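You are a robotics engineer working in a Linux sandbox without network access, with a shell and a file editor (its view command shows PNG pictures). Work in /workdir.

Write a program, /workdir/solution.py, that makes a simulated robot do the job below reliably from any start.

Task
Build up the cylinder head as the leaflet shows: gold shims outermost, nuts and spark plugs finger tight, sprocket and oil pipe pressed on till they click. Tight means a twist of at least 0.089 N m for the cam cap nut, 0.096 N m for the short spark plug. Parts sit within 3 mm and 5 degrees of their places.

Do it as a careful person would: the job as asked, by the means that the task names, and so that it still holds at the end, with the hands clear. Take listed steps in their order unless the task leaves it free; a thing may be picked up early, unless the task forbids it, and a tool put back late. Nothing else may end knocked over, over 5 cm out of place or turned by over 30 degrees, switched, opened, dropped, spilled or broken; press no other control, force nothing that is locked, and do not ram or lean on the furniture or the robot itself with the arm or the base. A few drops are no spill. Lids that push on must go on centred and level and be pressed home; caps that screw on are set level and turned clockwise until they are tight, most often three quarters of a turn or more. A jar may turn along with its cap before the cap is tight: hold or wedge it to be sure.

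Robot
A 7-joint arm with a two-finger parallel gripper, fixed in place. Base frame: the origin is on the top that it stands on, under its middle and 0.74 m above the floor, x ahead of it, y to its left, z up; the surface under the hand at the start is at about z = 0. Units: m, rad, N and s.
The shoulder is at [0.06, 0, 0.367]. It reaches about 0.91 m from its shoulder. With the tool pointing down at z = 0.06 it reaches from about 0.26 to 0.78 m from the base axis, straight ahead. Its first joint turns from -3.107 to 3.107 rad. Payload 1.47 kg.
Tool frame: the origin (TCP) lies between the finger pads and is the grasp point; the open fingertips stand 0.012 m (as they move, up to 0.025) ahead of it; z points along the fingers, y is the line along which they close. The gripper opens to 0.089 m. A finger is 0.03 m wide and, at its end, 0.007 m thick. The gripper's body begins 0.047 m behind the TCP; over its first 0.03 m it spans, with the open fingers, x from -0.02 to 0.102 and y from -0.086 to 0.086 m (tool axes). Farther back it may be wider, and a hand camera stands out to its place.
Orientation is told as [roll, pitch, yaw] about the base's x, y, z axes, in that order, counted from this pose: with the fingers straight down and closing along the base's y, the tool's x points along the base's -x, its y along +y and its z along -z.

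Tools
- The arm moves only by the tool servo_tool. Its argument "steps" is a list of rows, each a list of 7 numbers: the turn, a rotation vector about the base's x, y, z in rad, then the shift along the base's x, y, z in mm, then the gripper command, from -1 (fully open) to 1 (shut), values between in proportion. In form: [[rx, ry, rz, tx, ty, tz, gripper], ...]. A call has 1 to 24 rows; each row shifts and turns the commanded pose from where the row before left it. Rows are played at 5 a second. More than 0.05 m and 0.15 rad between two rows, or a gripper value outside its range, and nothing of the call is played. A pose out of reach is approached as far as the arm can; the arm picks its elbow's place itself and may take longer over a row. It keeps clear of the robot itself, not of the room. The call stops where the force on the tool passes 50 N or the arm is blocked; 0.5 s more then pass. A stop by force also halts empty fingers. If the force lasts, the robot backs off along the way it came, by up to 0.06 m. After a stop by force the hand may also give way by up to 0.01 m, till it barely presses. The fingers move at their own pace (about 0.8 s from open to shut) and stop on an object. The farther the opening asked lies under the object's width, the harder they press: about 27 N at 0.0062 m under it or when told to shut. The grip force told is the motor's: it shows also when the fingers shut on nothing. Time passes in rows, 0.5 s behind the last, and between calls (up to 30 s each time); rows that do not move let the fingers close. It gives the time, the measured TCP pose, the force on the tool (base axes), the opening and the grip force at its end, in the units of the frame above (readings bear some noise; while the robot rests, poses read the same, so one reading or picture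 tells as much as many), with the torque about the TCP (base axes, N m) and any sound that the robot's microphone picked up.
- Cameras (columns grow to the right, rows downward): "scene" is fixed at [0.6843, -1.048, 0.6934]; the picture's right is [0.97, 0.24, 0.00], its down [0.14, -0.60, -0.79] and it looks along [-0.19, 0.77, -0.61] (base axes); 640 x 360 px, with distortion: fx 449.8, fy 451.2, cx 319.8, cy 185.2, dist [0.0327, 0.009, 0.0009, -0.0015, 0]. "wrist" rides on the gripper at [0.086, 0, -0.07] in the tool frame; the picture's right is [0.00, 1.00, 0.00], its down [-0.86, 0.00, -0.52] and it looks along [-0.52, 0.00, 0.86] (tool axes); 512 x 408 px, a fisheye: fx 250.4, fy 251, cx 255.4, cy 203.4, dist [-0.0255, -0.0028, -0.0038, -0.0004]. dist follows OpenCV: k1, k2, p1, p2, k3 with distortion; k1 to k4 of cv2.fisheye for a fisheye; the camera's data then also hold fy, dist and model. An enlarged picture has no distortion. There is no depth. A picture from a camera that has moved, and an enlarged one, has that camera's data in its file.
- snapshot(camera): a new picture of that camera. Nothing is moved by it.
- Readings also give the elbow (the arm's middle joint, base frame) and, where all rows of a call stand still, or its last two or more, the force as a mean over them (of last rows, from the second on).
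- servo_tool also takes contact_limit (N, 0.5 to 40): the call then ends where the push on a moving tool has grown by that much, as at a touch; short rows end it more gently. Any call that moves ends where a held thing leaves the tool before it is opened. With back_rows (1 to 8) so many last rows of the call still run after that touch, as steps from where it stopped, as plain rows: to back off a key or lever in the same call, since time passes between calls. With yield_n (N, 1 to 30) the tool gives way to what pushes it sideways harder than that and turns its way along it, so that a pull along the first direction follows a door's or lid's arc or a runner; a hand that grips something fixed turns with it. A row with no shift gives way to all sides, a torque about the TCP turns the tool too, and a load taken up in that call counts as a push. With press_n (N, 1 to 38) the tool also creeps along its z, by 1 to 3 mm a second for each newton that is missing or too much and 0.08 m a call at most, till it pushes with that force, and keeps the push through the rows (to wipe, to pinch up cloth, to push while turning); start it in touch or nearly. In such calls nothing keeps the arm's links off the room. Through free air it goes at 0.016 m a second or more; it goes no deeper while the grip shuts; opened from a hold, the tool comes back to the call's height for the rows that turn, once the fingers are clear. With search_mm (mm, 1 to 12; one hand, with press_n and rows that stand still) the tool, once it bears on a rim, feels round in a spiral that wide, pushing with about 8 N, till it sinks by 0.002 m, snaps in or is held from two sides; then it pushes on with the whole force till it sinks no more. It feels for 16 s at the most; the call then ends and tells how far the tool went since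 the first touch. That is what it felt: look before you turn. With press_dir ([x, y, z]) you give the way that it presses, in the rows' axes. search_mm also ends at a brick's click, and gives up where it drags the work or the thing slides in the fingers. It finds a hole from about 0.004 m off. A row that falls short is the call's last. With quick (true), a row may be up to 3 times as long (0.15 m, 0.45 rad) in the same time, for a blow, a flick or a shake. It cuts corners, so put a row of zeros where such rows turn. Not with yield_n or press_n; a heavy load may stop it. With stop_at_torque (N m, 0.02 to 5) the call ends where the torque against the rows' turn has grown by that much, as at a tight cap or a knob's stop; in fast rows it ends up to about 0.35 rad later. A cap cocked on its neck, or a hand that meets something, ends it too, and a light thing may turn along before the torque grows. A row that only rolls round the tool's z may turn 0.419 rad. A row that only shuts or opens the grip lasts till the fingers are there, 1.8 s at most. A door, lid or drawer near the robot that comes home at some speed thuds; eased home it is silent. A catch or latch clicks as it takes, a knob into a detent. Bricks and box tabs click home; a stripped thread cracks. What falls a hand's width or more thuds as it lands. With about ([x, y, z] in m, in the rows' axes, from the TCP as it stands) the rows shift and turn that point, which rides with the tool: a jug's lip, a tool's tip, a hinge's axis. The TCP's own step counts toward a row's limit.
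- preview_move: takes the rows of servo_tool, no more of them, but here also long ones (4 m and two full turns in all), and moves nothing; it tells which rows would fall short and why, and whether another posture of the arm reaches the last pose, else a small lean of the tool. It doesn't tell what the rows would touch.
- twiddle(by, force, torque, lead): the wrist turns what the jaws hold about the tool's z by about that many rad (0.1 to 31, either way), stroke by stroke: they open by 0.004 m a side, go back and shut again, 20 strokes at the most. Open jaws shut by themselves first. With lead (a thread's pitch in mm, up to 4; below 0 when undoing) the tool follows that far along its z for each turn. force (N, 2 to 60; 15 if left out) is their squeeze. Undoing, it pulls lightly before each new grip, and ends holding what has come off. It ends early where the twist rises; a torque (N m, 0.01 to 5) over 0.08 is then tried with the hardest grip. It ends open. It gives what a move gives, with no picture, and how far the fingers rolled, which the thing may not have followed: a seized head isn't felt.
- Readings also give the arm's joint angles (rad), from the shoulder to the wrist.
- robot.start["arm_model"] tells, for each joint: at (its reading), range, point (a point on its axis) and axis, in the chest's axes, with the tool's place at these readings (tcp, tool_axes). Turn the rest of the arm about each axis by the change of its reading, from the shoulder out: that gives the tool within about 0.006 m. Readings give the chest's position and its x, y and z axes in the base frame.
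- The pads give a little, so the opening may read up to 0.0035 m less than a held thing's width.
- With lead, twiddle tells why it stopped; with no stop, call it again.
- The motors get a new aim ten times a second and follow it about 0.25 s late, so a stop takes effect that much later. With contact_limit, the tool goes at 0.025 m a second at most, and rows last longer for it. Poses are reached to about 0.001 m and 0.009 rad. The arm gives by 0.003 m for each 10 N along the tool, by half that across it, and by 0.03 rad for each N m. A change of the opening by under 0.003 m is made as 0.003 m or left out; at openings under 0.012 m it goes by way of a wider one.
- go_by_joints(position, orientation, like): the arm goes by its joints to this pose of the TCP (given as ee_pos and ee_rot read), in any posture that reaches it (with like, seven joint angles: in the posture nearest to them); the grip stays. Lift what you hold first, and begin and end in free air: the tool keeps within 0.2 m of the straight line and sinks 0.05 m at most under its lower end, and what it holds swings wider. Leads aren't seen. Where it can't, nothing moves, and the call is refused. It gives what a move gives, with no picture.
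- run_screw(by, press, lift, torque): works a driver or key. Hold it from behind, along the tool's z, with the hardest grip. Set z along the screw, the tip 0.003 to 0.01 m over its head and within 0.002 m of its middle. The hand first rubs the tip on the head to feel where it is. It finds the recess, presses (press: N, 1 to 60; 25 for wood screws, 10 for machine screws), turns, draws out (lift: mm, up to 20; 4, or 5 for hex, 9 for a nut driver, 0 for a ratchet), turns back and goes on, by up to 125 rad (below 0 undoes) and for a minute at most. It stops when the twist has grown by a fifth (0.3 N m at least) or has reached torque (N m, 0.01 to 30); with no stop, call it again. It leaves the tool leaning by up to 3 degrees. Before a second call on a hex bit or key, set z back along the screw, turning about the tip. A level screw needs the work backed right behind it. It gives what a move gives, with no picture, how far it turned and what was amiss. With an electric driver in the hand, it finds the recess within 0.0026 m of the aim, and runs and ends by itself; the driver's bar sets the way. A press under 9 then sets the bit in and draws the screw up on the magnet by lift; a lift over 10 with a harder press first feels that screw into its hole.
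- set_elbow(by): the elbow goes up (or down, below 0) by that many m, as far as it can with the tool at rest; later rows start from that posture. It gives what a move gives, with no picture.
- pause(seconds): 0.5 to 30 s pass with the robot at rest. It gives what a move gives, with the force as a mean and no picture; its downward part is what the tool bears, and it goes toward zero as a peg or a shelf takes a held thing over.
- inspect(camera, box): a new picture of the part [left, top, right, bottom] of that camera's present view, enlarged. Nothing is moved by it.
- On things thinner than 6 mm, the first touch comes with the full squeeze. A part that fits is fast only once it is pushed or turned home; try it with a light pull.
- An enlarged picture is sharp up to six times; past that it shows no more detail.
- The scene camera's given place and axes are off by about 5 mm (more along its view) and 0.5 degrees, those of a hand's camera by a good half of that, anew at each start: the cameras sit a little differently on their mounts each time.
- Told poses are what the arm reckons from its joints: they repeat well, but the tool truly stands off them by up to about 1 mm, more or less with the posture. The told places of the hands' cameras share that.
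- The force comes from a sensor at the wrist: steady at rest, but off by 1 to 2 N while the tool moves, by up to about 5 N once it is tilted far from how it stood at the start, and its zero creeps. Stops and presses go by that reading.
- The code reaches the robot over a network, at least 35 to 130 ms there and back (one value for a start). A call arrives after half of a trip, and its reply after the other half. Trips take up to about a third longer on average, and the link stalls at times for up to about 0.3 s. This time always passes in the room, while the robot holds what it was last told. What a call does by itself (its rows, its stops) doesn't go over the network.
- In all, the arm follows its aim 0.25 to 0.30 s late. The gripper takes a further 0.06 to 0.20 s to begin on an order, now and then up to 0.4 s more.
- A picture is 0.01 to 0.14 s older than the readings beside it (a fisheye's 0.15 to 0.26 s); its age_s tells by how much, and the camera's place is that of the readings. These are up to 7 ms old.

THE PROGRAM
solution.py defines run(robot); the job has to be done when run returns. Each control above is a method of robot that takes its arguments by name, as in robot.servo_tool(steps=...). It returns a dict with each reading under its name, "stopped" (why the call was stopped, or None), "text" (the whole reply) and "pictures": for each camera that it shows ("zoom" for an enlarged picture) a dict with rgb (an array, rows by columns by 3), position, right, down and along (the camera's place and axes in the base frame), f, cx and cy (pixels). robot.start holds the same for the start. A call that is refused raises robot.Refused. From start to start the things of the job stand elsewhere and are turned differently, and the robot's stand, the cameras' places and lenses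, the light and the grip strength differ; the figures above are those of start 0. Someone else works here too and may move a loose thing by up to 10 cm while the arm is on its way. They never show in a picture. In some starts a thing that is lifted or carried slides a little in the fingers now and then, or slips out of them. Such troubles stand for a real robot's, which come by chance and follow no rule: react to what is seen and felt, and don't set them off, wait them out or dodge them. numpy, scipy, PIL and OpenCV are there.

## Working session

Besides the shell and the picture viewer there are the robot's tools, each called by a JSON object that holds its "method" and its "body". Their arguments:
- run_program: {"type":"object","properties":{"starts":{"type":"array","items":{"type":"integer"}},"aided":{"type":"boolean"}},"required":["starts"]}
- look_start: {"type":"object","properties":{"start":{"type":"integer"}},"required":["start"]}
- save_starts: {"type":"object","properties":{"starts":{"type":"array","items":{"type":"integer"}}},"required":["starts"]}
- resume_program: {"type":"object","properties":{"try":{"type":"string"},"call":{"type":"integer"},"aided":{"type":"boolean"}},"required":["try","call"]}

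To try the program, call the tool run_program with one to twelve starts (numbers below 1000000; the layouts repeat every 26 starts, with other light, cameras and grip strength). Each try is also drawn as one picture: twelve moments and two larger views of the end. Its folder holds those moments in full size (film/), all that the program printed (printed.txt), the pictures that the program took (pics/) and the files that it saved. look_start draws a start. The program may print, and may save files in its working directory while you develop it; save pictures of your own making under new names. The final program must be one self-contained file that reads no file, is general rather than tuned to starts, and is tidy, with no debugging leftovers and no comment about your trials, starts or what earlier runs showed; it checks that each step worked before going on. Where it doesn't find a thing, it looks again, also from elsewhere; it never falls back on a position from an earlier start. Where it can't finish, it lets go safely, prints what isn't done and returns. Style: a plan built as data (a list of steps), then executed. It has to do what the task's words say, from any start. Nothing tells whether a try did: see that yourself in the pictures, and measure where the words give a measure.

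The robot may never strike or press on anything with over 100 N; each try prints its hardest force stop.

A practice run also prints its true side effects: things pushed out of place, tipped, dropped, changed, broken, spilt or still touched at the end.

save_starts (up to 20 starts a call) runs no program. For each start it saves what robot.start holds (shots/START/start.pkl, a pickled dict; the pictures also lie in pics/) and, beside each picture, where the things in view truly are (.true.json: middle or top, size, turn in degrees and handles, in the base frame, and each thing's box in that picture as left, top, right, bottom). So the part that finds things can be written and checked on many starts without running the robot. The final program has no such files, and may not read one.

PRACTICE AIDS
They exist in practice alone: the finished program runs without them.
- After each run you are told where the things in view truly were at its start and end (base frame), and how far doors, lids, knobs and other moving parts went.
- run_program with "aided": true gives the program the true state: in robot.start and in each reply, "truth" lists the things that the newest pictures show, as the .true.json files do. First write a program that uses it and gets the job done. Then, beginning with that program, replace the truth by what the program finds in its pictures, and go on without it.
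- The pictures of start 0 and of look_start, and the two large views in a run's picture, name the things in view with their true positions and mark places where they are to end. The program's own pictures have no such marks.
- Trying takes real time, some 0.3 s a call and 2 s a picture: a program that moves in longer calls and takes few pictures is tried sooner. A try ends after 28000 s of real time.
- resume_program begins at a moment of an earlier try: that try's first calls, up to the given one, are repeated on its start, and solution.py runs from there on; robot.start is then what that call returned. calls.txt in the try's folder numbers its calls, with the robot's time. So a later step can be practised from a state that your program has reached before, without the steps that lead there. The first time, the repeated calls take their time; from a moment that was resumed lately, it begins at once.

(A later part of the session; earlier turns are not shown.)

```bash
cd /workdir; cat src/30_vision.py src/40_hand.py
```

```text
# ---------------------------------------------------------------- pictures and fitting shapes to their edges

CHANCE = 0.4    # a match no better than this tells nothing


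class View:
    """One picture with its camera. A hand camera's known mounting error is taken out."""

    def __init__(self, picture, mounting=np.eye(4)):
        u, _, vt = np.linalg.svd(np.column_stack([picture[k] for k in ("right", "down", "along")]))
        self.told = pose(np.asarray(picture["position"]) * 1000, u @ vt)
        self.camera = self.told @ mounting
        self.fingers = []
        self.focal = np.array([picture["f"], picture.get("fy", picture["f"])])
        self.middle = np.array([picture["cx"], picture["cy"]])
        self.distortion = picture.get("dist")
        self.rgb = np.ascontiguousarray(picture["rgb"])
        self.size = np.array(self.rgb.shape[1::-1])
        tone = cv2.GaussianBlur(np.log(self.rgb.astype(np.float32) + 20), (0, 0), 0.8)
        self.slopes = [cv2.Sobel(tone, cv2.CV_32F, dx, 1 - dx, scale=1 / 8) for dx in (1, 0)]
        self.free = self.telling = np.ones(self.rgb.shape[:2], np.uint8)
        self.foreign = np.zeros(self.rgb.shape[:2], np.float32)
        self._maps = {}

    @property
    def eye(self):
        return self.camera[:3, 3]

    def project(self, points):
        local = (points - self.eye) @ self.camera[:3, :3]
        xy = local[..., :2] / np.maximum(local[..., 2:], 1.0)
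        if self.distortion is not None:
            r2 = (xy ** 2).sum(-1, keepdims=True).clip(0, 2)
            xy = xy * (1 + self.distortion[0] * r2 + self.distortion[1] * r2 ** 2)
        return xy * self.focal + self.middle

    def shows(self, pixels, border=2):
        return ((pixels >= border) & (pixels <= self.size - 1 - border)).all(-1)

    def scale_at(self, point):
        """Pixels per mm."""
        return self.focal[0] / max((point - self.eye) @ self.camera[:3, 2], 1.0)

    def ray(self, pixel):
        return self.camera[:3, :3] @ np.append((pixel - self.middle) / self.focal, 1)

    def sample(self, image, pixels):
        pixels = pixels.astype(np.float32)
        return cv2.remap(image, pixels[..., 0], pixels[..., 1], cv2.INTER_LINEAR)

    def contrast(self, pixels, normals):
        """The colour step across the given normals, less the step along them."""
        gx, gy = (self.sample(slope, pixels) for slope in self.slopes)
        nx, ny = normals[:, None, :1], normals[:, None, 1:]
        return np.linalg.norm(gx * nx + gy * ny, axis=-1) - 1.5 * np.linalg.norm(gx * ny - gy * nx, axis=-1)

    @cached_property
    def edges(self):
        """For each of 12 directions, how surely an edge runs through each pixel."""
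        gx, gy = self.slopes
        xx, xy, yy = ((a * b).sum(-1) for a, b in ((gx, gx), (gx, gy), (gy, gy)))
        maps = []
        for a in np.arange(12) * PI / 12:
            c, s = np.float32(np.cos(a)), np.float32(np.sin(a))
            across = np.sqrt(np.abs(c * c * xx + 2 * c * s * xy + s * s * yy))
            along = np.sqrt(np.abs(xx + yy - across ** 2))
            maps.append(edge_certainty(across - 1.5 * along - 0.5 * cv2.blur(across, (9, 9))))
        return (255 * np.array(maps)).astype(np.uint8)

    def mask(self, bodies, rim=0):
        """1 where the bodies show, and for `rim` pixels around them."""
        mask = np.zeros(self.rgb.shape[:2], np.uint8)
        for shape, T in bodies:
            for hull in shape.hulls:
                points = apply(T, hull.points)
                ahead = (points - self.eye) @ self.camera[:3, 2] - 20
                if ahead.min() < 0 < ahead.max():
                    i, j = np.nonzero(np.outer(ahead > 0, ahead < 0))
                    points = np.vstack([points[ahead > 0], points[i] + (points[j] - points[i]) * (ahead[i] / (ahead[i] - ahead[j]))[:, None]])
                if ahead.max() > 0:
                    cv2.fillConvexPoly(mask, cv2.convexHull(self.project(points).astype(np.int32)), 1)
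        return widened(mask, rim)

    def explain(self, bodies, head):
        """Sets the known bodies aside, and marks what has not the colour of the board or the mat (above 0)."""
        self._maps = {}
        scale = self.focal[0] / np.linalg.norm(self.eye * EZ / self.camera[2, 2])
        self.free = 1 - self.mask([*bodies, *self.fingers], round(1.5 * scale))
        rgb = cv2.GaussianBlur(self.rgb, (0, 0), max(1.0, 0.4 * scale)).astype(np.float32)
        tone = np.log(rgb + 8)
        hue, readable = tone[..., ::2] - tone[..., 1:2], (self.free > 0) & (rgb.max(-1) < 245)
        plate, board, table = (self.mask([(shape, head)]) for shape in (NAME_PLATE, BOARD, MAT))
        away, seam = np.full(board.shape, np.inf, np.float32), plate.copy()
        for area in (plate, board & (1 - plate), table & (1 - board)):
            seam |= widened(area, round(2 * scale)) & widened(1 - area, round(3 * scale))
            if (readable & (area > 0)).sum() > 200 * scale ** 2:
                off = np.linalg.norm(hue - np.median(hue[readable & (area > 0)], axis=0), axis=-1)
                away = np.where(widened(area, round(2 * scale)), np.minimum(away, off), away)
        self.foreign = np.clip((away - 0.11) / 0.1, np.float32(0.5) * widened(plate, round(2 * scale)) - 0.5, 0.5) * (readable & np.isfinite(away))
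        near_thing = widened(cv2.blur(self.foreign, (5, 5)), round(2 * scale)) > 0.2
        self.telling = self.free * ((widened(table, round(2 * scale)) > seam) | near_thing)

    def evidence_maps(self, step, border):
        """Evidence for (above 0) and against an edge of each direction, and a thing: shrunk by `step`, with a border."""
        if (step, border) not in self._maps:
            maps = [(widened(sure * self.telling, (step + 1) // 2) / np.float32(255) - CHANCE) * self.telling for sure in self.edges]
            maps = [cv2.GaussianBlur(np.float32(m[::step, ::step]), (3, 3), 0.6) for m in [*maps, self.foreign]]
            self._maps[step, border] = np.pad(maps, ((0, 0), (border, border + 1), (border, border + 1)))
        return self._maps[step, border]


def widened(image, pixels):
    return cv2.dilate(image, np.ones((2 * pixels + 1,) * 2))


def edge_certainty(contrast):
    return np.clip((contrast - 0.006) / 0.03, 0, 1)


def outline(shape, T, view, screens=()):
    """The shape's edge points that the view shows: their indices, pixels and normals in the picture."""
    index = shape.edges_seen_from(apply(inv(T), view.eye))
    points = apply(T, shape.points[index])
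    pixels = view.project(points)
    keep = view.shows(pixels)
    for screen, S in [*screens, *view.fingers]:
        keep[keep] = ~screen.hides(apply(inv(S), points[keep]), apply(inv(S), view.eye))
    index, points, pixels = index[keep], points[keep], pixels[keep]
    along = unit(view.project(points + 0.1 * shape.tangents[index] @ T[:3, :3].T) - pixels)
    return index, pixels, along[:, ::-1] * (1, -1)


def edge_profiles(view, pixels, normals, reach):
    offsets = np.arange(-int(2 * reach) - 6, int(2 * reach) + 7) / 2
    contrast = view.contrast(pixels[:, None] + offsets[None, :, None] * normals[:, None], normals)
    crisp = contrast[:, 6:-6] - 0.5 * np.minimum(contrast[:, :-12], contrast[:, 12:]).clip(0)
    return offsets[6:-6], contrast[:, 5:-5], crisp


def nearest_edges(view, pixels, normals, reach):
    """For each point, how far along its normal the likeliest edge lies, and how sure that edge is."""
    offsets, contrast, crisp = edge_profiles(view, pixels, normals, reach)
    before, here, after = contrast[:, :-2], contrast[:, 1:-1], contrast[:, 2:]
    sure = edge_certainty(crisp) * ((here >= before) & (here > after))
    liking = sure * np.abs(here) ** 0.3 * np.exp(-(offsets / reach) ** 2)
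    at = np.arange(len(pixels)), liking.argmax(1)
    bend = np.minimum(before[at] - 2 * here[at] + after[at], -1e-6)
    return offsets[at[1]] + 0.25 * np.clip((before[at] - after[at]) / bend, -1, 1), sure[at]


@dataclass
class Fit:
    pose: np.ndarray
    match: float = 0.0      # the share of the expected edges that are there
    evidence: float = 0.0   # from edges and colour, in mm of edge
    length: float = 0.0     # of the edges that should show, mm


def judge(shape, T, views, screens=(), tolerance=0.45):
    found = length = evidence = 0.0
    for view in views:
        index, pixels, normals = outline(shape, T, view, screens)
        if len(index):
            scale = view.scale_at(apply(T, shape.centre))
            slack = max(1.2, tolerance * scale)
            offset, sure = nearest_edges(view, pixels, normals, 1.5 * slack)
            sure = sure * np.exp(-(offset / slack) ** 4)
            found += sure @ shape.lengths[index]
            length += shape.lengths[index].sum()
            evidence += (sure - CHANCE) * view.sample(view.telling, pixels[None])[0] @ shape.lengths[index]
            if view.foreign.any():
                around = view.mask([(shape, T)], round(4 * scale)) > view.mask([(shape, T)], round(2 * scale))
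                spill = view.foreign[around].clip(0).sum() / (around.sum() + 1)
                evidence += (view.sample(view.foreign, view.project(apply(T, shape.core))[None]).mean() - 4 * spill) * shape.girth
    return Fit(T, found / max(length, 1e-6), evidence / (len(views) + 0.5), length)


def refine(shape, T, views, reaches=(3, 2, 1.2, 0.8), slack=(9, 9, 9, 0.3, 0.3, 0.3), axes=np.eye(3),
           screens=(), prior=None):
    """Pulls pose T onto the pictures' edges. `reaches` are the search widths in mm, round by round;
    `slack` is how far the pose may be off `prior` along and about `axes`."""
    prior = T if prior is None else prior
    stiffness = np.kron(np.eye(2), axes.T) / np.array(slack)[:, None]
    for reach in reaches:
        pairs = []
        for view in views:
            index, pixels, normals = outline(shape, T, view, screens)
            if len(index) > 5:
                scale = view.scale_at(apply(T, shape.centre))
                width = max(2.0, reach * scale)
                offset, sure = nearest_edges(view, pixels, normals, width)
                pairs.append((view, shape.points[index], pixels + offset[:, None] * normals, normals, sure, width))
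        for _ in range(4):
            centre = apply(T, shape.centre)
            rows, errors = [stiffness], [stiffness @ np.r_[apply(prior, shape.centre) - centre, rotvec_between(T, prior)]]
            for view, local, target, normals, sure, width in pairs:
                points = apply(T, local)
                pixels = view.project(points)
                error = ((target - pixels) * normals).sum(1)
                slope = np.column_stack([((view.project(points + e) - pixels) * normals).sum(1) for e in 0.01 * np.eye(3)]) * 100
                weight = np.sqrt(sure / (1 + (3 * error / width) ** 2)) / width
                rows.append(np.column_stack([slope, np.cross(points - centre, slope)]) * weight[:, None])
                errors.append(error * weight)
            step = np.linalg.lstsq(np.vstack(rows), np.concatenate(errors), rcond=None)[0]
            T = pose(step[:3]) @ turned_about(T, centre, step[3:])
    return judge(shape, T, views, screens, min(0.45, 0.6 * reaches[-1]))


def match_map(shape, T, views, moves, grain):
    """For each of the moves, the evidence (mm of edge) that the shape lies there."""
    centre = apply(T, shape.centre)
    score, seen = np.zeros(moves.shape[:2]), 0.5
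    for view in views:
        index = shape.edges_seen_from(apply(inv(T), view.eye))
        length, index = shape.lengths[index].sum(), index[::1 + len(index) // (20 + 2 * int(shape.radius))]
        points, step = apply(T, shape.points[index]), max(1, round(grain * view.scale_at(centre)))
        pixels, offsets = view.project(points), (view.project(centre + moves) - view.project(centre)) / step
        along = view.project(points + 0.1 * shape.tangents[index] @ T[:3, :3].T) - pixels
        bins = np.round(np.arctan2(along[:, 1], along[:, 0]) / PI * 12 + 6).astype(int) % 12
        n = 8 * int(np.abs(offsets).max() / 8 + 1)
        maps = view.evidence_maps(step, 2 * n)
        for pixels, layers, weight in ((pixels, bins, length), (view.project(apply(T, shape.core)), -1, shape.girth)):
            rows = np.column_stack([np.round(pixels / step) + n, np.zeros(len(pixels)) + layers]).astype(int)
            total = np.zeros((2 * n + 1, 2 * n + 1), np.float32)
            for x, y, k in rows[((rows[:, :2] >= 0) & (rows[:, :2] < np.array(maps.shape[:0:-1]) - 2 * n)).all(1)].tolist():
                total += maps[k, y:y + 2 * n + 1, x:x + 2 * n + 1]
            score += view.sample(total, offsets + n) * weight / len(rows)
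        seen += view.shows(view.project(centre + moves))
    return score / seen


def slide(shape, T, views, reach, grain=1.0):
    """The best place for the shape when it slides level by up to `reach` mm: its evidence and the pose."""
    moves = grid((-reach, reach + 0.1), (-reach, reach + 0.1), 0, grain)
    score = match_map(shape, T, views, moves, grain)
    return score.max(), pose(moves.reshape(-1, 3)[score.argmax()]) @ T

# ---------------------------------------------------------------- the arm and its hand

FULL_OPENING = 88.8
TOOL_AT_ZERO = pose(rotation=np.diag([-1.0, 1, -1]))
CAMERA = pose((86.3, 0, -69.4), np.column_stack([(0, 1, 0), (-0.8553, 0, -0.5182), (-0.5182, 0, 0.8553)]))
BEST_SIGHT = 0.25      # the angle to the tool's z at which the camera's view is freest of the fingers
NEAREST_WRIST = 205.0  # to the first joint's axis
FULL_STRETCH = 0.995
LEVER = 300.0          # the shift that counts as much as a turn of one rad


class Setback(Exception):
    """A try did not work, and another may."""


class DeadEnd(Exception):
    """No further try is of use."""


def downward(heading, tilt=0.0):
    """Fingers down, the camera's side toward `heading` and lifted by `tilt`."""
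    return rot_z(heading) @ rot_y(-tilt) @ rot_x(PI)


def pose_error(T, goal):
    return np.r_[goal[:3, 3] - T[:3, 3], LEVER * rotvec_between(T, goal)]


def finger_reach(opening):
    return float(np.interp(opening, (35, 50, 70, FULL_OPENING), (25, 23.2, 19, 12.6)))


def grip_command(opening):
    return float(np.clip(1 - 2 * opening / FULL_OPENING, -1, 1))


def hand_boxes(narrow, wide):
    """Boxes (low corner, high corner) around the hand while its opening lies between the two."""
    tip, back, a, b = finger_reach(narrow), finger_reach(wide) - 43, narrow / 2, wide / 2
    fingers = [((-15, a, back), (15, b + 7, tip)), ((-11, a, back), (11, b + 12.5, tip - 6)),
               ((-14, a, -50), (14, b + 22, tip - 41)), ((-14, a, -90), (14, min(b + 45, 78), tip - 50))]
    mirrored = [((lo[0], -hi[1], lo[2]), (hi[0], -lo[1], hi[2])) for lo, hi in fingers]
    body = [((-22, -54, -62), (22, 54, -47)), ((-30, -54, -85), (30, 54, -60)), ((-38, -54, -150), (38, 54, -80)),
            ((66, -22, -108), (106, 22, -52)), ((30, -10, -125), (80, 10, -78)), ((-62, -25, -125), (-30, 25, -70)),
            ((-45, -45, -295), (45, 45, -150))]
    return np.array(fingers + mirrored + body, float)


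@lru_cache
def fingers_shape(opening):
    boxes = hand_boxes(opening, opening)[:10] + [[-0.7], [0.7]]
    return Shape([box(*b.T) for b in boxes], spacing=50)


class Kinematics:
    def __init__(self, start):
        model = start["arm_model"]
        chest = pose(np.array(start["chest position"]) * 1000, np.array(start["chest axes"]).T)
        self.zero, self.limits = np.array(model["at"]), np.array(model["range"])
        self.points = apply(chest, np.array(model["point"]) * 1000)
        self.axes = unit(np.array(model["axis"]) @ chest[:3, :3].T)
        self.tool = chest @ pose(np.array(model["tcp"]) * 1000, np.array(model["tool_axes"]).T)
        self.shoulder = self.points[1]
        upper, fore = np.linalg.norm(self.points[[3, 4]] - self.points[[1, 3]], axis=1)
        self.span = upper + fore

    def forward(self, joints):
        """The tool's pose, a point on each joint's axis, and how the tool moves with each joint."""
        turns = Rotation.from_rotvec(self.axes * (joints - self.zero)[:, None]).as_matrix()
        frames = [np.eye(4)]
        for point, R in zip(self.points, turns):
            frames.append(frames[-1] @ pose(point - R @ point, R))
        tool, frames = frames[-1] @ self.tool, np.array(frames[:-1])
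        points = np.einsum("kij,kj->ki", frames[:, :3, :3], self.points) + frames[:, :3, 3]
        axes = np.einsum("kij,kj->ki", frames[:, :3, :3], self.axes)
        return tool, points, np.vstack([np.cross(axes, tool[:3, 3] - points).T, LEVER * axes.T])

    def slack(self, joints):
        return np.minimum(joints - self.limits[:, 0], self.limits[:, 1] - joints)

    def swivel(self, joints):
        """How far the elbow has swung aside from the top."""
        _, shoulder, _, elbow, wrist, *_ = self.forward(joints)[1]
        a, b = (unit(np.cross(wrist - shoulder, v)) for v in (elbow - shoulder, EZ))
        return np.arccos(np.clip(a @ b, -1, 1))

    def servoed(self, joints, T):
        """The joints after the tool has gone on to a pose near by: they move as little as they can."""
        for _ in range(3):
            tool, _, J = self.forward(joints)
            joints = joints + J.T @ np.linalg.solve(J @ J.T + 25 * np.eye(6), pose_error(tool, T))
        return joints

    def raised(self, joints):
        """The joints after the elbow has gone up with the tool at rest."""
        T = self.forward(joints)[0]
        for _ in range(40):
            idle = 0.12 * np.linalg.svd(self.forward(joints)[2])[2][-1]
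            lower, higher = (self.forward(joints + s * idle)[1][3, 2] for s in (-1, 1))
            if abs(higher - lower) < 3 or self.slack(joints).min() < 0:
                break
            joints = self.servoed(joints + np.sign(higher - lower) * idle, T)
        return joints

    def outward(self, point):
        return heading_of(point - self.shoulder)

    def wrist_offset(self, T):
        return (apply(T, (0, 0, -200)) - self.shoulder)[:2]

    def kept_out(self, T, nearest):
        offset = self.wrist_offset(T)
        return shift(*(unit(offset) * max(0, nearest - np.linalg.norm(offset)))) @ T

    def roll_between(self, A, B, last_joint):
        """The turn about the tool's z from A to B, the way round that the last joint, at its present angle, allows."""
        roll = shortest_roll(A, B)
        a, b = (self.nearest_joints(T)[0] for T in (A, B))
        wanted = b[6] - last_joint - wrap(a[6] - last_joint) - wrap(b[0] - a[0])
        return wanted + wrap(roll - wanted)

    def stretch(self, T):
        """Roughly how far the wrist is from the shoulder, as a share of the arm's length."""
        z = T[..., :3, 2]
        flange = T[..., :3, 3] - 247 * z - self.shoulder
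        across = flange - (flange * z).sum(-1, keepdims=True) * z
        return np.linalg.norm(flange - 76 * unit(across), axis=-1) / self.span

    def nearest_joints(self, T):
        """Joint angles with the elbow up, and by how much they miss the pose."""
        q = np.array([heading_of(self.wrist_offset(T)), 0.3, 0, 1.7, 0, 1.0, 0])
        q[6] = shortest_roll(self.forward(q)[0], T)
        for _ in range(40):
            tool, _, J = self.forward(q)
            error = np.r_[pose_error(tool, T), -10 * q[2], -3 * q[4]]
            J = np.vstack([J, 10 * np.eye(7)[2], 3 * np.eye(7)[4]])
            step = np.linalg.solve(J.T @ J + 60 * np.eye(7), J.T @ error)
            q += step * min(1, 0.5 / max(np.abs(step).max(), 1e-9))
            if np.abs(step).max() < 3e-3:
                break
        q[6] = wrap(q[6])
        return q, np.linalg.norm(error[:6])

    def solve(self, T):
        """Joint angles with room to spare in every joint, or None."""
        if self.stretch(T) > FULL_STRETCH or np.linalg.norm(self.wrist_offset(T)) < NEAREST_WRIST:
            return None
        q, miss = self.nearest_joints(T)
        return q if miss < 2 and (self.slack(q) > (0.1, 0.1, 0.1, 0.06, 0.1, 0.1, 0.06)).all() else None


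class Hand:
    """Moves the tool and keeps the newest readings. `aim` is the pose last commanded."""

    def __init__(self, robot):
        self.robot = robot
        self.arm = Kinematics(robot.start)
        self.lens = robot.start["pictures"]["wrist"]
        self.mounting = np.eye(4)
        self.command = -1.0
        self.heard_click = False
        self.read(robot.start)
        self.aim = self.tool

    def read(self, reply):
        self.tool = pose(np.array(reply["ee_pos"]) * 1000, Rotation.from_euler("xyz", reply["ee_rot"]).as_matrix()) @ TOOL_AT_ZERO
        self.joints = np.array(reply["joint angles"])
        self.opening = reply["opening"] * 1000
        self.force = np.array(reply["contact_force"])
        self.text = reply["text"]
        self.heard_click |= bool(re.search("heard:.*(snap|click)", self.text))
        self.stopped = bool(reply["stopped"]) or "out of reach" in self.text

    def follow(self, path, rests=0, **options):
        """Plays one row for each pose. Tells whether the last one was reached without a stop."""
        path = [T for A, B in zip([self.aim] + path, path) for T in between(A, B, 49.5, stride=0.149)]
        path += (path[-1:] or [self.aim]) * rests
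        for start in range(0, len(path), 24):
            rows = []
            for T in path[start:start + 24]:
                rows.append([*map(float, rotvec_between(self.aim, T)), *map(float, T[:3, 3] - self.aim[:3, 3]), self.command])
                self.aim = T
            self.read(self.robot.servo_tool(steps=rows, **options))
            if self.stopped:
                self.aim = self.tool
                return False
        return True

    def line(self, goal, pace=45.0, rests=0, **options):
        return self.follow(between(self.aim, goal, pace), rests, **options)

    def settle(self, goal):
        """In free air: makes up for what the commanded pose has drifted from the measured one."""
        if distance(self.tool, self.aim) > 1.5 or np.linalg.norm(rotvec_between(self.tool, self.aim)) > 0.012:
            self.aim = self.tool
            self.line(goal, rests=1)

    def by_joints(self, joints):
        goal = self.arm.forward(joints)[0]
        angles = Rotation.from_matrix((goal @ inv(TOOL_AT_ZERO))[:3, :3]).as_euler("xyz")
        self.read(self.robot.go_by_joints(position=(goal[:3, 3] / 1000).tolist(), orientation=angles.tolist(), like=joints.tolist()))
        self.aim = self.tool

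    def raise_elbow(self):
        self.read(self.robot.set_elbow(by=0.3))
        self.aim = self.tool

    def advance(self, goal, pace, force):
        """Goes to the goal unless something holds the tool up; a mere brush doesn't end the move."""
        for _ in range(4):
            before = self.tool
            if self.line(goal, pace, contact_limit=force) or distance(self.tool, before) < 1 or distance(self.tool, goal) < 1:
                break

    def ease(self, free_force):
        """Gives way until the force is as it was in free air."""
        for _ in range(3):
            push = self.force - free_force
            if np.linalg.norm(push) > 3:
                self.line(pose(push / 3.3) @ self.aim, 5, rests=1)

    def set_opening(self, opening):
        self.command = grip_command(opening)
        self.follow([], rests=1)

    def twiddle(self, angle, torque, lead):
        """Tells how far the fingers rolled, and whether the twist ended it. The jaws are left open."""
        self.read(self.robot.twiddle(by=angle, force=15, torque=torque, lead=lead))
        self.aim, self.command = self.tool, grip_command(self.opening)
        rolled = re.search(r"fingers rolled: (-?[\d.]+)", self.text)
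        return float(rolled[1]) if rolled else 0.0, "rose to the torque" in self.text

    def picture(self, point, radius):
        """An enlarged picture of the ball of that radius around the point."""
        local = apply(inv(self.tool @ CAMERA @ self.mounting), point)
        angle = np.arctan2(np.linalg.norm(local[:2]), local[2])
        bent = angle * (1 + sum(k * angle ** (2 * i + 2) for i, k in enumerate(self.lens["dist"])))
        middle = unit(local[:2]) * bent * self.lens["f"] + (self.lens["cx"], self.lens["cy"])
        half = max(36.0, self.lens["f"] * np.arctan(radius / np.linalg.norm(local)))
        size = np.array(self.lens["rgb"].shape[1::-1])
        middle = np.clip(middle, 20, size - 20)
        corners = np.clip([middle - half, middle + half], 0, size).round().ravel()
        reply = self.robot.inspect(camera="wrist", box=[int(c) for c in corners])
        view = View(reply["pictures"]["zoom"], self.mounting)
        view.tool = view.told @ inv(CAMERA)
        view.fingers = [(fingers_shape(round(self.opening)), view.tool)]
        return view


def shortest_roll(A, B):
    swung = turn(align(A[:3, 2], B[:3, 2])) @ A
    return heading_of(swung[:3, :3].T @ B[:3, 0])


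def between(A, B, pace=45.0, roll=None, parts=1, stride=0.14):
    """Poses from A to B, `parts` to a row: the tool's z swings straight over while the tool rolls about it."""
    swing, way = align(A[:3, 2], B[:3, 2]), B[:3, 3] - A[:3, 3]
    roll = shortest_roll(A, B) if roll is None else roll
    n = parts * (int(max(np.linalg.norm(way) / pace, np.hypot(roll, np.linalg.norm(swing)) / stride)) + 1)
    return [pose(A[:3, 3] + way * s, (turn(swing * s) @ A @ rot_z(roll * s))[:3, :3]) for s in np.arange(1, n + 1) / n]
```

```bash
cd /workdir; cat src/45_find.py src/47_parts.py src/50_bench.py
```

```text
# ---------------------------------------------------------------- finding things

def top_view(view, points):
    pixels = view.project(points)
    return view.sample(view.rgb, pixels), view.shows(pixels)


def mat_green(view):
    """By how much the mat's green exceeds its red, in this camera's colours."""
    return np.percentile(np.diff(np.log(cv2.blur(view.rgb, (5, 5))[..., :2] + 6.0)), 92)


def board_guesses(view):
    """Likely head frames, the best first: the board has green mat along all four sides and blue shims at one end."""
    cell = 6.0
    area = grid((-1250, 1250), (-1250, 1250), BOARD_TOP, cell)
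    rgb, seen = top_view(view, area)
    r, g, b = np.moveaxis(np.log(rgb.astype(np.float32) + 6), -1, 0)
    greenest = mat_green(view)
    mat = seen * np.clip((g - r - greenest + 0.12) / 0.08, 0, 1).astype(np.float32)
    wood = seen * np.clip((r - g + greenest - 0.14) / 0.08, 0, 1).astype(np.float32)
    blue = seen * np.clip((b - r - 0.3) / 0.3, 0, 1).astype(np.float32)
    middle = (np.array(mat.shape) - 1) / 2
    (x0, x1), (y0, y1) = BOARD_X, BOARD_Y
    sides = [((x, x + 330), (y + s * 8, y + s * 36), (x, x + 330), (y - s * 8, y - s * 36)) for x in (x0, 10) for y, s in ((y0, -1), (y1, 1))]
    sides += [((x + s * 8, x + s * 36), BOARD_Y, (x - s * 8, x - s * 36), BOARD_Y) for x, s in ((x0, -1), (x1, 1))]
    guesses = []
    for degrees in range(0, 360, 2):
        warp = cv2.getRotationMatrix2D(tuple(middle), degrees, 1)
        mats, woods, blues = (cv2.warpAffine(layer, warp, layer.shape) for layer in (mat, wood, blue))

        def mean(layer, x, y):
            size = tuple(max(1, round(abs(span[1] - span[0]) / cell)) for span in (x, y))
            return np.roll(cv2.blur(layer, size), (-round(np.mean(y) / cell), -round(np.mean(x) / cell)), (0, 1))

        score = sum(mean(mats, xo, yo) * (mean(woods, xi, yi) - mean(mats, xi, yi)) for xo, yo, xi, yi in sides)
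        score += np.minimum(12 * mean(blues, (POSTS[1] - 20, POSTS[3] + 20), (-46, -6)), 1) - mean(woods, (-90, 90), (-75, 35))
        row, column = np.unravel_index(score.argmax(), score.shape)
        place = area[0, 0, :2] + cell * np.array([column, row])
        guesses.append((score.max(), rot_z(np.radians(degrees)) @ shift(*place)))
    scores = np.array([score for score, _ in guesses])
    peaks = [k for k in np.argsort(-scores) if scores[k] >= np.roll(scores, 8 - k)[:17].max()]
    return [guesses[k][1] for k in peaks[:3]]


def find_head(view, guess):
    """The head frame near the guess, from one picture."""
    fits = [slide(HEAD, guess @ rot_z(a), [view], 45, grain=1.5) for a in np.radians(np.arange(-6, 6.1, 1.5))]
    return refine(HEAD, max(fits, key=lambda fit: fit[0])[1], [view], (4, 3, 2, 1.2), slack=(9, 9, 2, 0.005, 0.005, 0.1))


def calibrate(views, head):
    """The camera's mounting error and the head frame that together fit all the views best."""
    def poses(x):
        return pose(x[:3]) @ turn(x[3:6]), head @ pose(x[6:9]) @ rot_z(x[9])

    def errors(x):
        mounting, T = poses(x)
        found = [x / (2.5, 2.5, 2.5, 0.006, 0.006, 0.006, 20, 20, 0.5, 0.1)]
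        for view, points, target, normals, weight in pairs:
            view.camera = view.told @ mounting
            found.append(((view.project(apply(T, points)) - target) * normals).sum(1) * weight)
        return np.concatenate(found)

    head = levelled(head)
    pairs = []
    for view in views:
        fit = find_head(view, head) if view.shows(view.project(apply(head, HEAD.centre)), 60) else Fit(head)
        if fit.match > 0.5:
            index, pixels, normals = outline(HEAD, fit.pose, view)
            offset, sure = nearest_edges(view, pixels, normals, 2.5)
            weight = np.sqrt(sure / sure.sum()) * 10 / view.scale_at(head[:3, 3])
            pairs.append((view, HEAD.points[index], pixels + offset[:, None] * normals, normals, weight))
    mounting, head = poses(least_squares(errors, np.zeros(10), x_scale=[1] * 3 + [0.01] * 3 + [1] * 3 + [0.01]).x)
    for view in views:
        view.camera = view.told @ mounting
    return mounting, shift(z=-head[2, 3]) @ head


def find_leaflet(views, head):
    """The leaflet's pose: behind the board, pale on the inside of its outline and with green mat on the outside."""
    along, up = np.linspace(-200, 200, 21), np.linspace(10, 200, 11)
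    rim = [np.vstack([np.column_stack([along, 0 * along + d, 0 * along])] + [np.column_stack([0 * up + s * (210 - d), up, 0 * up]) for s in (-1, 1)])
           for d in (4, 12, 30, -5, -12)]
    rim, inside = apply(LEAFLET_LEAN, np.array(rim)), np.array([1, 1, 1, -1.5, -1.5])[:, None]
    layers = []
    for view in views:
        r, g, b = np.moveaxis(np.log(view.rgb.astype(np.float32) + 6), -1, 0)
        mat = np.clip((g - r - mat_green(view) + 0.11) / 0.06, 0, 1)
        pale = np.clip((b - np.median(b[mat > 0.9]) - 0.2) / 0.2, 0, 1) * (r - b < np.median((r - b)[mat > 0.9]) + 0.4)
        layers.append((view, (pale * (1 - mat) - mat).astype(np.float32)))

    def best_of(us, vs, headings):
        best = (-np.inf, None)
        places = box(us, vs, (0, BOARD_TOP))
        for heading in headings:
            points = apply(head, places[:, None, None] + apply(rot_z(heading), rim))
            total = 0
            for view, layer in layers:
                pixels = view.project(points).reshape(len(places), -1, 2)
                value = (view.sample(layer, pixels) * view.shows(pixels)).reshape(points.shape[:3]) * inside
                total = total + np.minimum(value[:, :3].sum(1), value[:, 3:].sum(1)).clip(-1).sum(1)
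            if total.max() > best[0]:
                best = total.max(), (*places[total.argmax()], heading)
        return best[1]

    u, v, z, heading = best_of(np.arange(-400, 400, 12), np.arange(150, 400, 8), np.radians(np.arange(-30, 31, 3)))
    u, v, z, heading = best_of(u + np.arange(-15, 16, 3), v + np.arange(-10, 11, 2), heading + np.radians(np.arange(-3, 3.1, 0.5)))
    return refine(LEAFLET, head @ shift(u, v, z) @ rot_z(heading), views, (25, 16, 10, 6), (20, 20, 9, 0.03, 0.03, 0.05)).pose

def ground(points):
    """The height of the table or the board under points of the head frame."""
    return BOARD_TOP * ((np.abs(points[..., 0]) < BOARD_X[1]) & (points[..., 1] > BOARD_Y[0]) & (points[..., 1] < BOARD_Y[1]))


def resting(shape, attitude):
    """The pose in that attitude with the weight over the origin and the lowest point on z = 0."""
    return shift(*-apply(attitude, shape.balance)[:2], -apply(attitude, shape.corners)[:, 2].min()) @ attitude


def showing(views, point, border=0):
    return [view for view in views if view.shows(view.project(point), border)]


def tinted(kind, views, points, anywhere=False):
    """How much of the kind's colour shows around the points, from 0 to 1, in the view that shows most."""
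    shares = [np.zeros(points.shape[:2])]
    for view in views if kind.tint else ():
        colour = np.clip((np.log(view.rgb + np.float32(12)) @ np.float32(kind.tint) - 0.85) / 0.3, 0, 1)
        blur = 4 * view.scale_at(points.mean((0, 1)))
        shares.append(view.sample(cv2.GaussianBlur(colour * (view.free | anywhere), (0, 0), blur), view.project(points)))
    return np.max(shares, axis=0)


def sweep(kind, views, head, x, y):
    """Places in the ranges (head frame) where a part of that kind may lie, the likeliest first."""
    grain, tile, found = 2.0, 100, []
    poses = [resting(kind.shape, rot_z(a) @ attitude) for attitude, angles in kind.rests for a in angles]
    for u, v in itertools.product(np.arange(*x, tile), np.arange(*y, tile)):
        places = grid((u - 4, u + tile + 4), (v - 4, v + tile + 4), 0, grain)
        places[..., 2] = ground(places)
        middle = np.array([u + tile / 2, v + tile / 2, 8])
        near = showing(views, apply(head, middle), -60)
        moves = (places - middle) @ head[:3, :3].T
        score = np.max([match_map(kind.shape, head @ pose(middle) @ T, near, moves, grain) for T in poses], axis=0)
        score += 100 * tinted(kind, near, apply(head, places + (0, 0, 6)))
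        peaks = (score >= cv2.dilate(score, np.ones((9, 9)))) & (score > 15)
        found += zip(score[peaks], apply(head, places[peaks]))
    places = np.array([place for _, place in sorted(found, key=lambda f: -f[0])])
    return [p for k, p in enumerate(places) if (np.linalg.norm(places[:k, :2] - p[:2], axis=1) > 0.5 * kind.shape.radius + 4).all()]


def is_stable(kind, T, head, bodies):
    """Whether a part at that pose lies flat, or else has the board's edge or another thing to lean on."""
    points = apply(T, kind.shape.skin)
    return ((kind.ups @ T[2, :3]).max() > 0.9994 or np.ptp(ground(apply(inv(head), points))) > 0
            or any(shape.distance(apply(inv(S), points)).min() < 3 for shape, S in bodies))


def identify(kind, place, views, head, screens, reach=8, tries=4):
    """The likeliest ways in which a part of that kind lies near the place."""
    shape, local = kind.shape, apply(inv(head), place)
    views = showing(views, place, -10)
    guesses = []
    for height in np.unique(ground(local + box((-1, 1), (-1, 1), (0,)) * shape.radius)):
        for k, (attitude, angles) in enumerate(kind.rests + kind.props):
            slid = [slide(shape, shift(*place[:2], height) @ resting(shape, rot_z(a) @ attitude), views, reach, 1.5) for a in angles]
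            scores = np.array([score for score, _ in slid])
            peaks = np.flatnonzero(scores >= np.maximum(np.roll(scores, 1), np.roll(scores, -1)))
            guesses += [(*slid[peak], k >= len(kind.rests)) for peak in peaks]
    guesses.sort(key=lambda g: -g[0] * (0.9 if g[2] else 1))
    return [refine(shape, T, views, slack=(9, 9, 3, 0.1, 0.1, 0.3) if is_propped else (9, 9, 0.15, 0.003, 0.003, 0.3), screens=screens)
            for _, T, is_propped in guesses[:tries]]


def overlap(shape, T, bodies):
    """The share of the shape that lies inside the bodies."""
    points = apply(T, shape.core)
    return np.any([other.distance(apply(inv(S), points)) < 0 for other, S in bodies], axis=0).mean()


def find_parts(wanted, views, head, bodies, x, y, convinces):
    """Looks for so many parts of each kind in the ranges (head frame) and gives the likeliest: (kind, fit)."""
    for view in views:
        view.explain(bodies, head)
    fits = [(kind, max(identify(kind, place, views, head, bodies), key=lambda fit: fit.evidence))
            for kind, count in wanted.items() for place in sweep(kind, views, head, x, y)[:count + 4]]
    found = []
    for kind, fit in sorted(fits, key=lambda f: -f[1].evidence / np.sqrt(f[0].shape.girth)):
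        others = bodies + [(BOARD, head)] + [(k.shape, f.pose) for k, f in found]
        missing = wanted[kind] > sum(k is kind for k, _ in found)
        if missing and convinces(kind, fit) and overlap(kind.shape, fit.pose, others) < 0.25:
            found.append((kind, fit))
    return found


def edge_support(shape, T, views, screens, reaches=(1.2, 0.8)):
    """How well the edges alone bear out the pose, when each picture may shift it a little."""
    fits = [refine(shape, T, [view], reaches, (1, 1, 1, 0.02, 0.02, 0.02), screens=screens) for view in views]
    found, length = sum(fit.match * fit.length for fit in fits), sum(fit.length for fit in fits)
    return Fit(T, found / max(length, 1e-6), (found - CHANCE * length) / 1.5, length)


def right_way_round(kind, T, views, screens):
    """By how much the pictures speak for the pose rather than for its twin."""
    this, other = (edge_support(kind.shape, guess, views, screens, (1.2, 0.8, 0.4)) for guess in (T, T @ kind.twin))
    return this.evidence - other.evidence


def tint_of(kind, T, views):
    return tinted(kind, views, apply(T, kind.shape.centre)[None, None], anywhere=True).item()


# ---------------------------------------------------------------- the bench: what stands where, and free ways

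HAND_MARGINS = np.array([0, 0.3, 1, 2] * 2 + [2, 2, 2, 4, 2, 4, 6])
ARM_RADII = np.array([100, 95, 88, 80, 76, 76, 76, 68])     # from the elbow to the wrist, and at the flange
UNIT_CUBE = box((0, 1), (0, 1), (0, 1)) > 0
ARM_BASE = Shape([rod(100, 330, 68, 12) + (60, 0, 0), box((-140, 142), (-135, 220), (0, 102))], spacing=10)


@dataclass(eq=False)
class Part:
    kind: Kind
    pose: np.ndarray
    fitted: bool = False    # on the head
    looks: int = 0          # how often it was examined where it now lies
    troubles: int = 0       # tries with it that came to nothing, and times set down

    @property
    def centre(self):
        return apply(self.pose, self.kind.shape.centre)


def corners_of(boxes):
    return np.where(UNIT_CUBE, boxes[:, 1:], boxes[:, :1]).reshape(-1, 3)


def touches(boxes, points, margins):
    points = points[(np.abs(points - (boxes.max((0, 1)) + boxes.min((0, 1))) / 2) < np.ptp(boxes, axis=(0, 1)) / 2 + 20).all(1)]
    x, y, z = points.T.copy()
    for (lo, hi), m in zip(boxes, margins):
        if ((z < hi[2] + m) & (z > lo[2] - m) & (x < hi[0] + m) & (x > lo[0] - m) & (y < hi[1] + m) & (y > lo[1] - m)).any():
            return True
    return False


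class Bench:
    """The kit as last seen, and the hand's ways through it."""

    def __init__(self, hand):
        self.hand, self.arm = hand, hand.arm
        self.head = np.eye(4)
        self.leaflet = None
        self.parts = []
        self.held, self.in_hand = None, None

    def move_head(self, head):
        for part in self.parts:
            if ground(apply(inv(self.head), part.centre)):
                part.pose = head @ inv(self.head) @ part.pose
        self.head = head

    def bodies(self, without=()):
        found = [(HEAD, self.head), (FIXTURES, self.head), (ARM_BASE, np.eye(4))] + [(LEAFLET, self.leaflet)] * (self.leaflet is not None)
        return found + [(part.kind.shape, part.pose) for part in self.parts if part is not self.held and part not in without]

    def obstacles(self, without=()):
        return np.vstack([apply(T, shape.skin) for shape, T in self.bodies(without) + [(PEGS, self.head)]]
                         + [apply(self.head, BOARD.points[BOARD.points[:, 2] > 14])])

    def height_over_ground(self, points):
        return np.minimum(BOARD.distance(apply(inv(self.head), points)), points[:, 2])

    def is_clear(self, tool, boxes, cloud, margin, headroom):
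        """Whether the boxes that ride on the tool keep a margin from the cloud, and headroom over board and table."""
        margins = np.append(HAND_MARGINS, 0)[:len(boxes)]
        if (self.height_over_ground(apply(tool, corners_of(boxes))) < np.repeat(margins + headroom, 8).clip(0)).any():
            return False
        return not touches(boxes, apply(inv(tool), cloud), (margins + margin).clip(0))

    def arm_room(self, joints, cloud):
        """The gap between the arm and the things on the bench, up to 50 mm."""
        points = self.arm.forward(joints)[1]
        links = np.vstack([np.linspace(points[3], points[4], 7), points[6]])
        high = cloud[(cloud[:, 2] > (links[:, 2] - ARM_RADII).min() - 50) & (np.hypot(cloud[:, 0] - 60, cloud[:, 1]) > 80)]
        return min((cdist(high, links) - ARM_RADII).min(initial=50), (links[:, 2] - ARM_RADII).min() - 10)

    def posture(self, tool, cloud):
        """Joint angles for the pose with the elbow up and the arm clear of the room, or None."""
        joints = self.arm.solve(tool)
        return joints if joints is not None and self.arm_room(joints, cloud) > 0 else None

    def hand_volume(self, opening=None):
        boxes = hand_boxes(*sorted((self.hand.opening, self.hand.opening if opening is None else opening)))
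        if self.held:
            corners = apply(self.in_hand, self.held.kind.shape.corners)
            boxes = np.vstack([boxes, [(corners.min(0), corners.max(0))]])
        return boxes

    def ways(self, goal):
        """Paths to the goal on which the hand is clear, the lowest first: a pose for each row."""
        start, cloud, boxes = self.hand.aim, self.obstacles(), self.hand_volume()
        likelier = self.arm.roll_between(start, goal, self.hand.joints[6])
        nearest = min(NEAREST_WRIST, *(np.linalg.norm(self.arm.wrist_offset(T)) for T in (start, goal)))
        floors = np.arange(min(start[2, 3], goal[2, 3]), 450, 20)
        for by_upright, roll, floor in itertools.product((False, True), (likelier, likelier - np.copysign(2 * PI, likelier)), floors):
            up, over = (shift(z=max(0, floor - T[2, 3])) @ T for T in (start, goal))
            across = between(up, over, 45, roll, parts=2)
            if by_upright:
                a, b = (turned_about(T, T[:3, 3], align(T[:3, 2], -EZ)) for T in (up, over))
                across = between(up, a, parts=2) + between(a, b, 45, roll + wrap(shortest_roll(a, b) - roll), 2) + between(b, over, parts=2)
            across = [self.arm.kept_out(T, nearest) for T in across]
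            if all(self.is_clear(T, boxes, cloud, 8, 34) for T in [up] + across[::-1]):
                rise = between(start, up) + [up] if floor > start[2, 3] else []
                yield rise + across[1::2] + ([over] + between(over, goal) if floor > goal[2, 3] else [])

    def legs(self, path):
        """The path, split where the elbow has to be raised; None if the arm can't follow it clear of the room."""
        arm, joints, cloud, legs = self.arm, self.hand.joints, self.obstacles(), [[]]
        least_room, least_slack = min(0, self.arm_room(joints, cloud)) - 5, min(0.05, arm.slack(joints).min()) - 0.02
        for T in path:
            onward = arm.servoed(joints, T)
            is_tight = self.arm_room(onward, cloud) < 50 or arm.slack(onward).min() < 0.1
            if arm.swivel(onward) > (0.35 if is_tight else 0.8) and np.abs((raised := arm.raised(joints)) - joints).max() > 0.2:
                onward = arm.servoed(raised, T)
                legs.append([])
            is_reached = np.linalg.norm(pose_error(arm.forward(onward)[0], T)) < 3
            if not is_reached or self.arm_room(onward, cloud) < least_room or arm.slack(onward).min() < least_slack:
                return None
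            legs[-1].append(T)
            joints = onward
        return legs

    def route(self, goal):
        return next(filter(None, map(self.legs, self.ways(goal))), None)

    def play(self, legs):
        if not legs:
            raise Setback("no free way")
        for k, leg in enumerate(legs):
            if k:
                self.hand.raise_elbow()
            if leg and not self.hand.follow(leg, rests=leg is legs[-1]):
                raise Setback("stopped on the way")

    def unwind(self):
        """Brings joints that have turned against each other back to the plain posture, high above the bench."""
        hand, arm, cloud, boxes = self.hand, self.arm, self.obstacles(), self.hand_volume()
        outward = arm.outward(hand.aim[:3, 3])
        side = wrap(heading_of(hand.aim[:, 1]) + PI / 2 - outward).clip(-2.5, 2.5)
        above = shift(*arm.shoulder[:2]) @ rot_z(outward) @ shift(450, 0, 345) @ downward(side)
        plain = arm.solve(above)
        for T in next(self.ways(above), []):
            hand.follow([T])
            if all(self.arm_room(q, cloud) > 10 and self.is_clear(arm.forward(q)[0], boxes, cloud, 40, 120)
                   for q in np.linspace(hand.joints, plain, 16)):
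                break
        for joints in np.linspace(hand.joints, plain, 2 + int(np.abs(plain - hand.joints)[:6].max() / 1.1))[1:]:
            hand.by_joints(joints)

    def make_opening(self, opening):
        """Sets the fingers, as far above their present place as they need room for it."""
        hand, cloud, boxes = self.hand, self.obstacles(), self.hand_volume(opening)
        lift = next((z for z in range(0, 300, 20) if self.is_clear(shift(z=z) @ hand.aim, boxes, cloud, 8, 34)), 0)
        if lift:
            self.play([between(hand.aim, shift(z=lift) @ hand.aim)])
        if abs(opening - hand.opening) < 3.5:   # the fingers make no small changes
            hand.set_opening(opening + 7)
        hand.set_opening(opening)

    def travel(self, goal, opening=None):
        hand = self.hand
        if opening is not None and abs(opening - hand.opening) > 0.7:
            self.make_opening(opening)
        if (np.abs(hand.joints[[2, 4]]) > (1.6, 2.4)).any() or not (legs := self.route(goal)):
            self.unwind()
            legs = self.route(goal)
        self.play(legs)
        hand.settle(goal)

    def viewpoint(self, point, away, side=0.0, slant=0.0):
        """A tool pose whose camera sees the point. `side` turns the camera's side away from outward,
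        `slant` turns its sight from straight down toward that side; both give way where the arm needs it."""
        cloud, boxes = self.obstacles(), self.hand_volume()
        choices = itertools.product((0, 0.5, -0.5, 1, -1), (0, 0.3, -0.3, 0.6, -0.6), (1, 1.3))
        for turned, leant, farther in sorted(choices, key=lambda c: abs(c[0]) + 1.2 * abs(c[1]) + 2 * c[2]):
            T = downward(self.arm.outward(point) + side + turned, BEST_SIGHT + slant + leant)
            T = pose(point - apply(T @ pose(CAMERA[:3, 3]) @ rot_y(-BEST_SIGHT), (0, 0, away * farther))) @ T
            if self.is_clear(T, boxes, cloud, 25, 40) and self.posture(T, cloud) is not None:
                return T
        raise Setback("no place to look from")

    def look(self, point, radius, away, side=0.0, slant=0.0):
        self.travel(self.viewpoint(point, away, side, slant))
        return self.hand.picture(point, radius)
```

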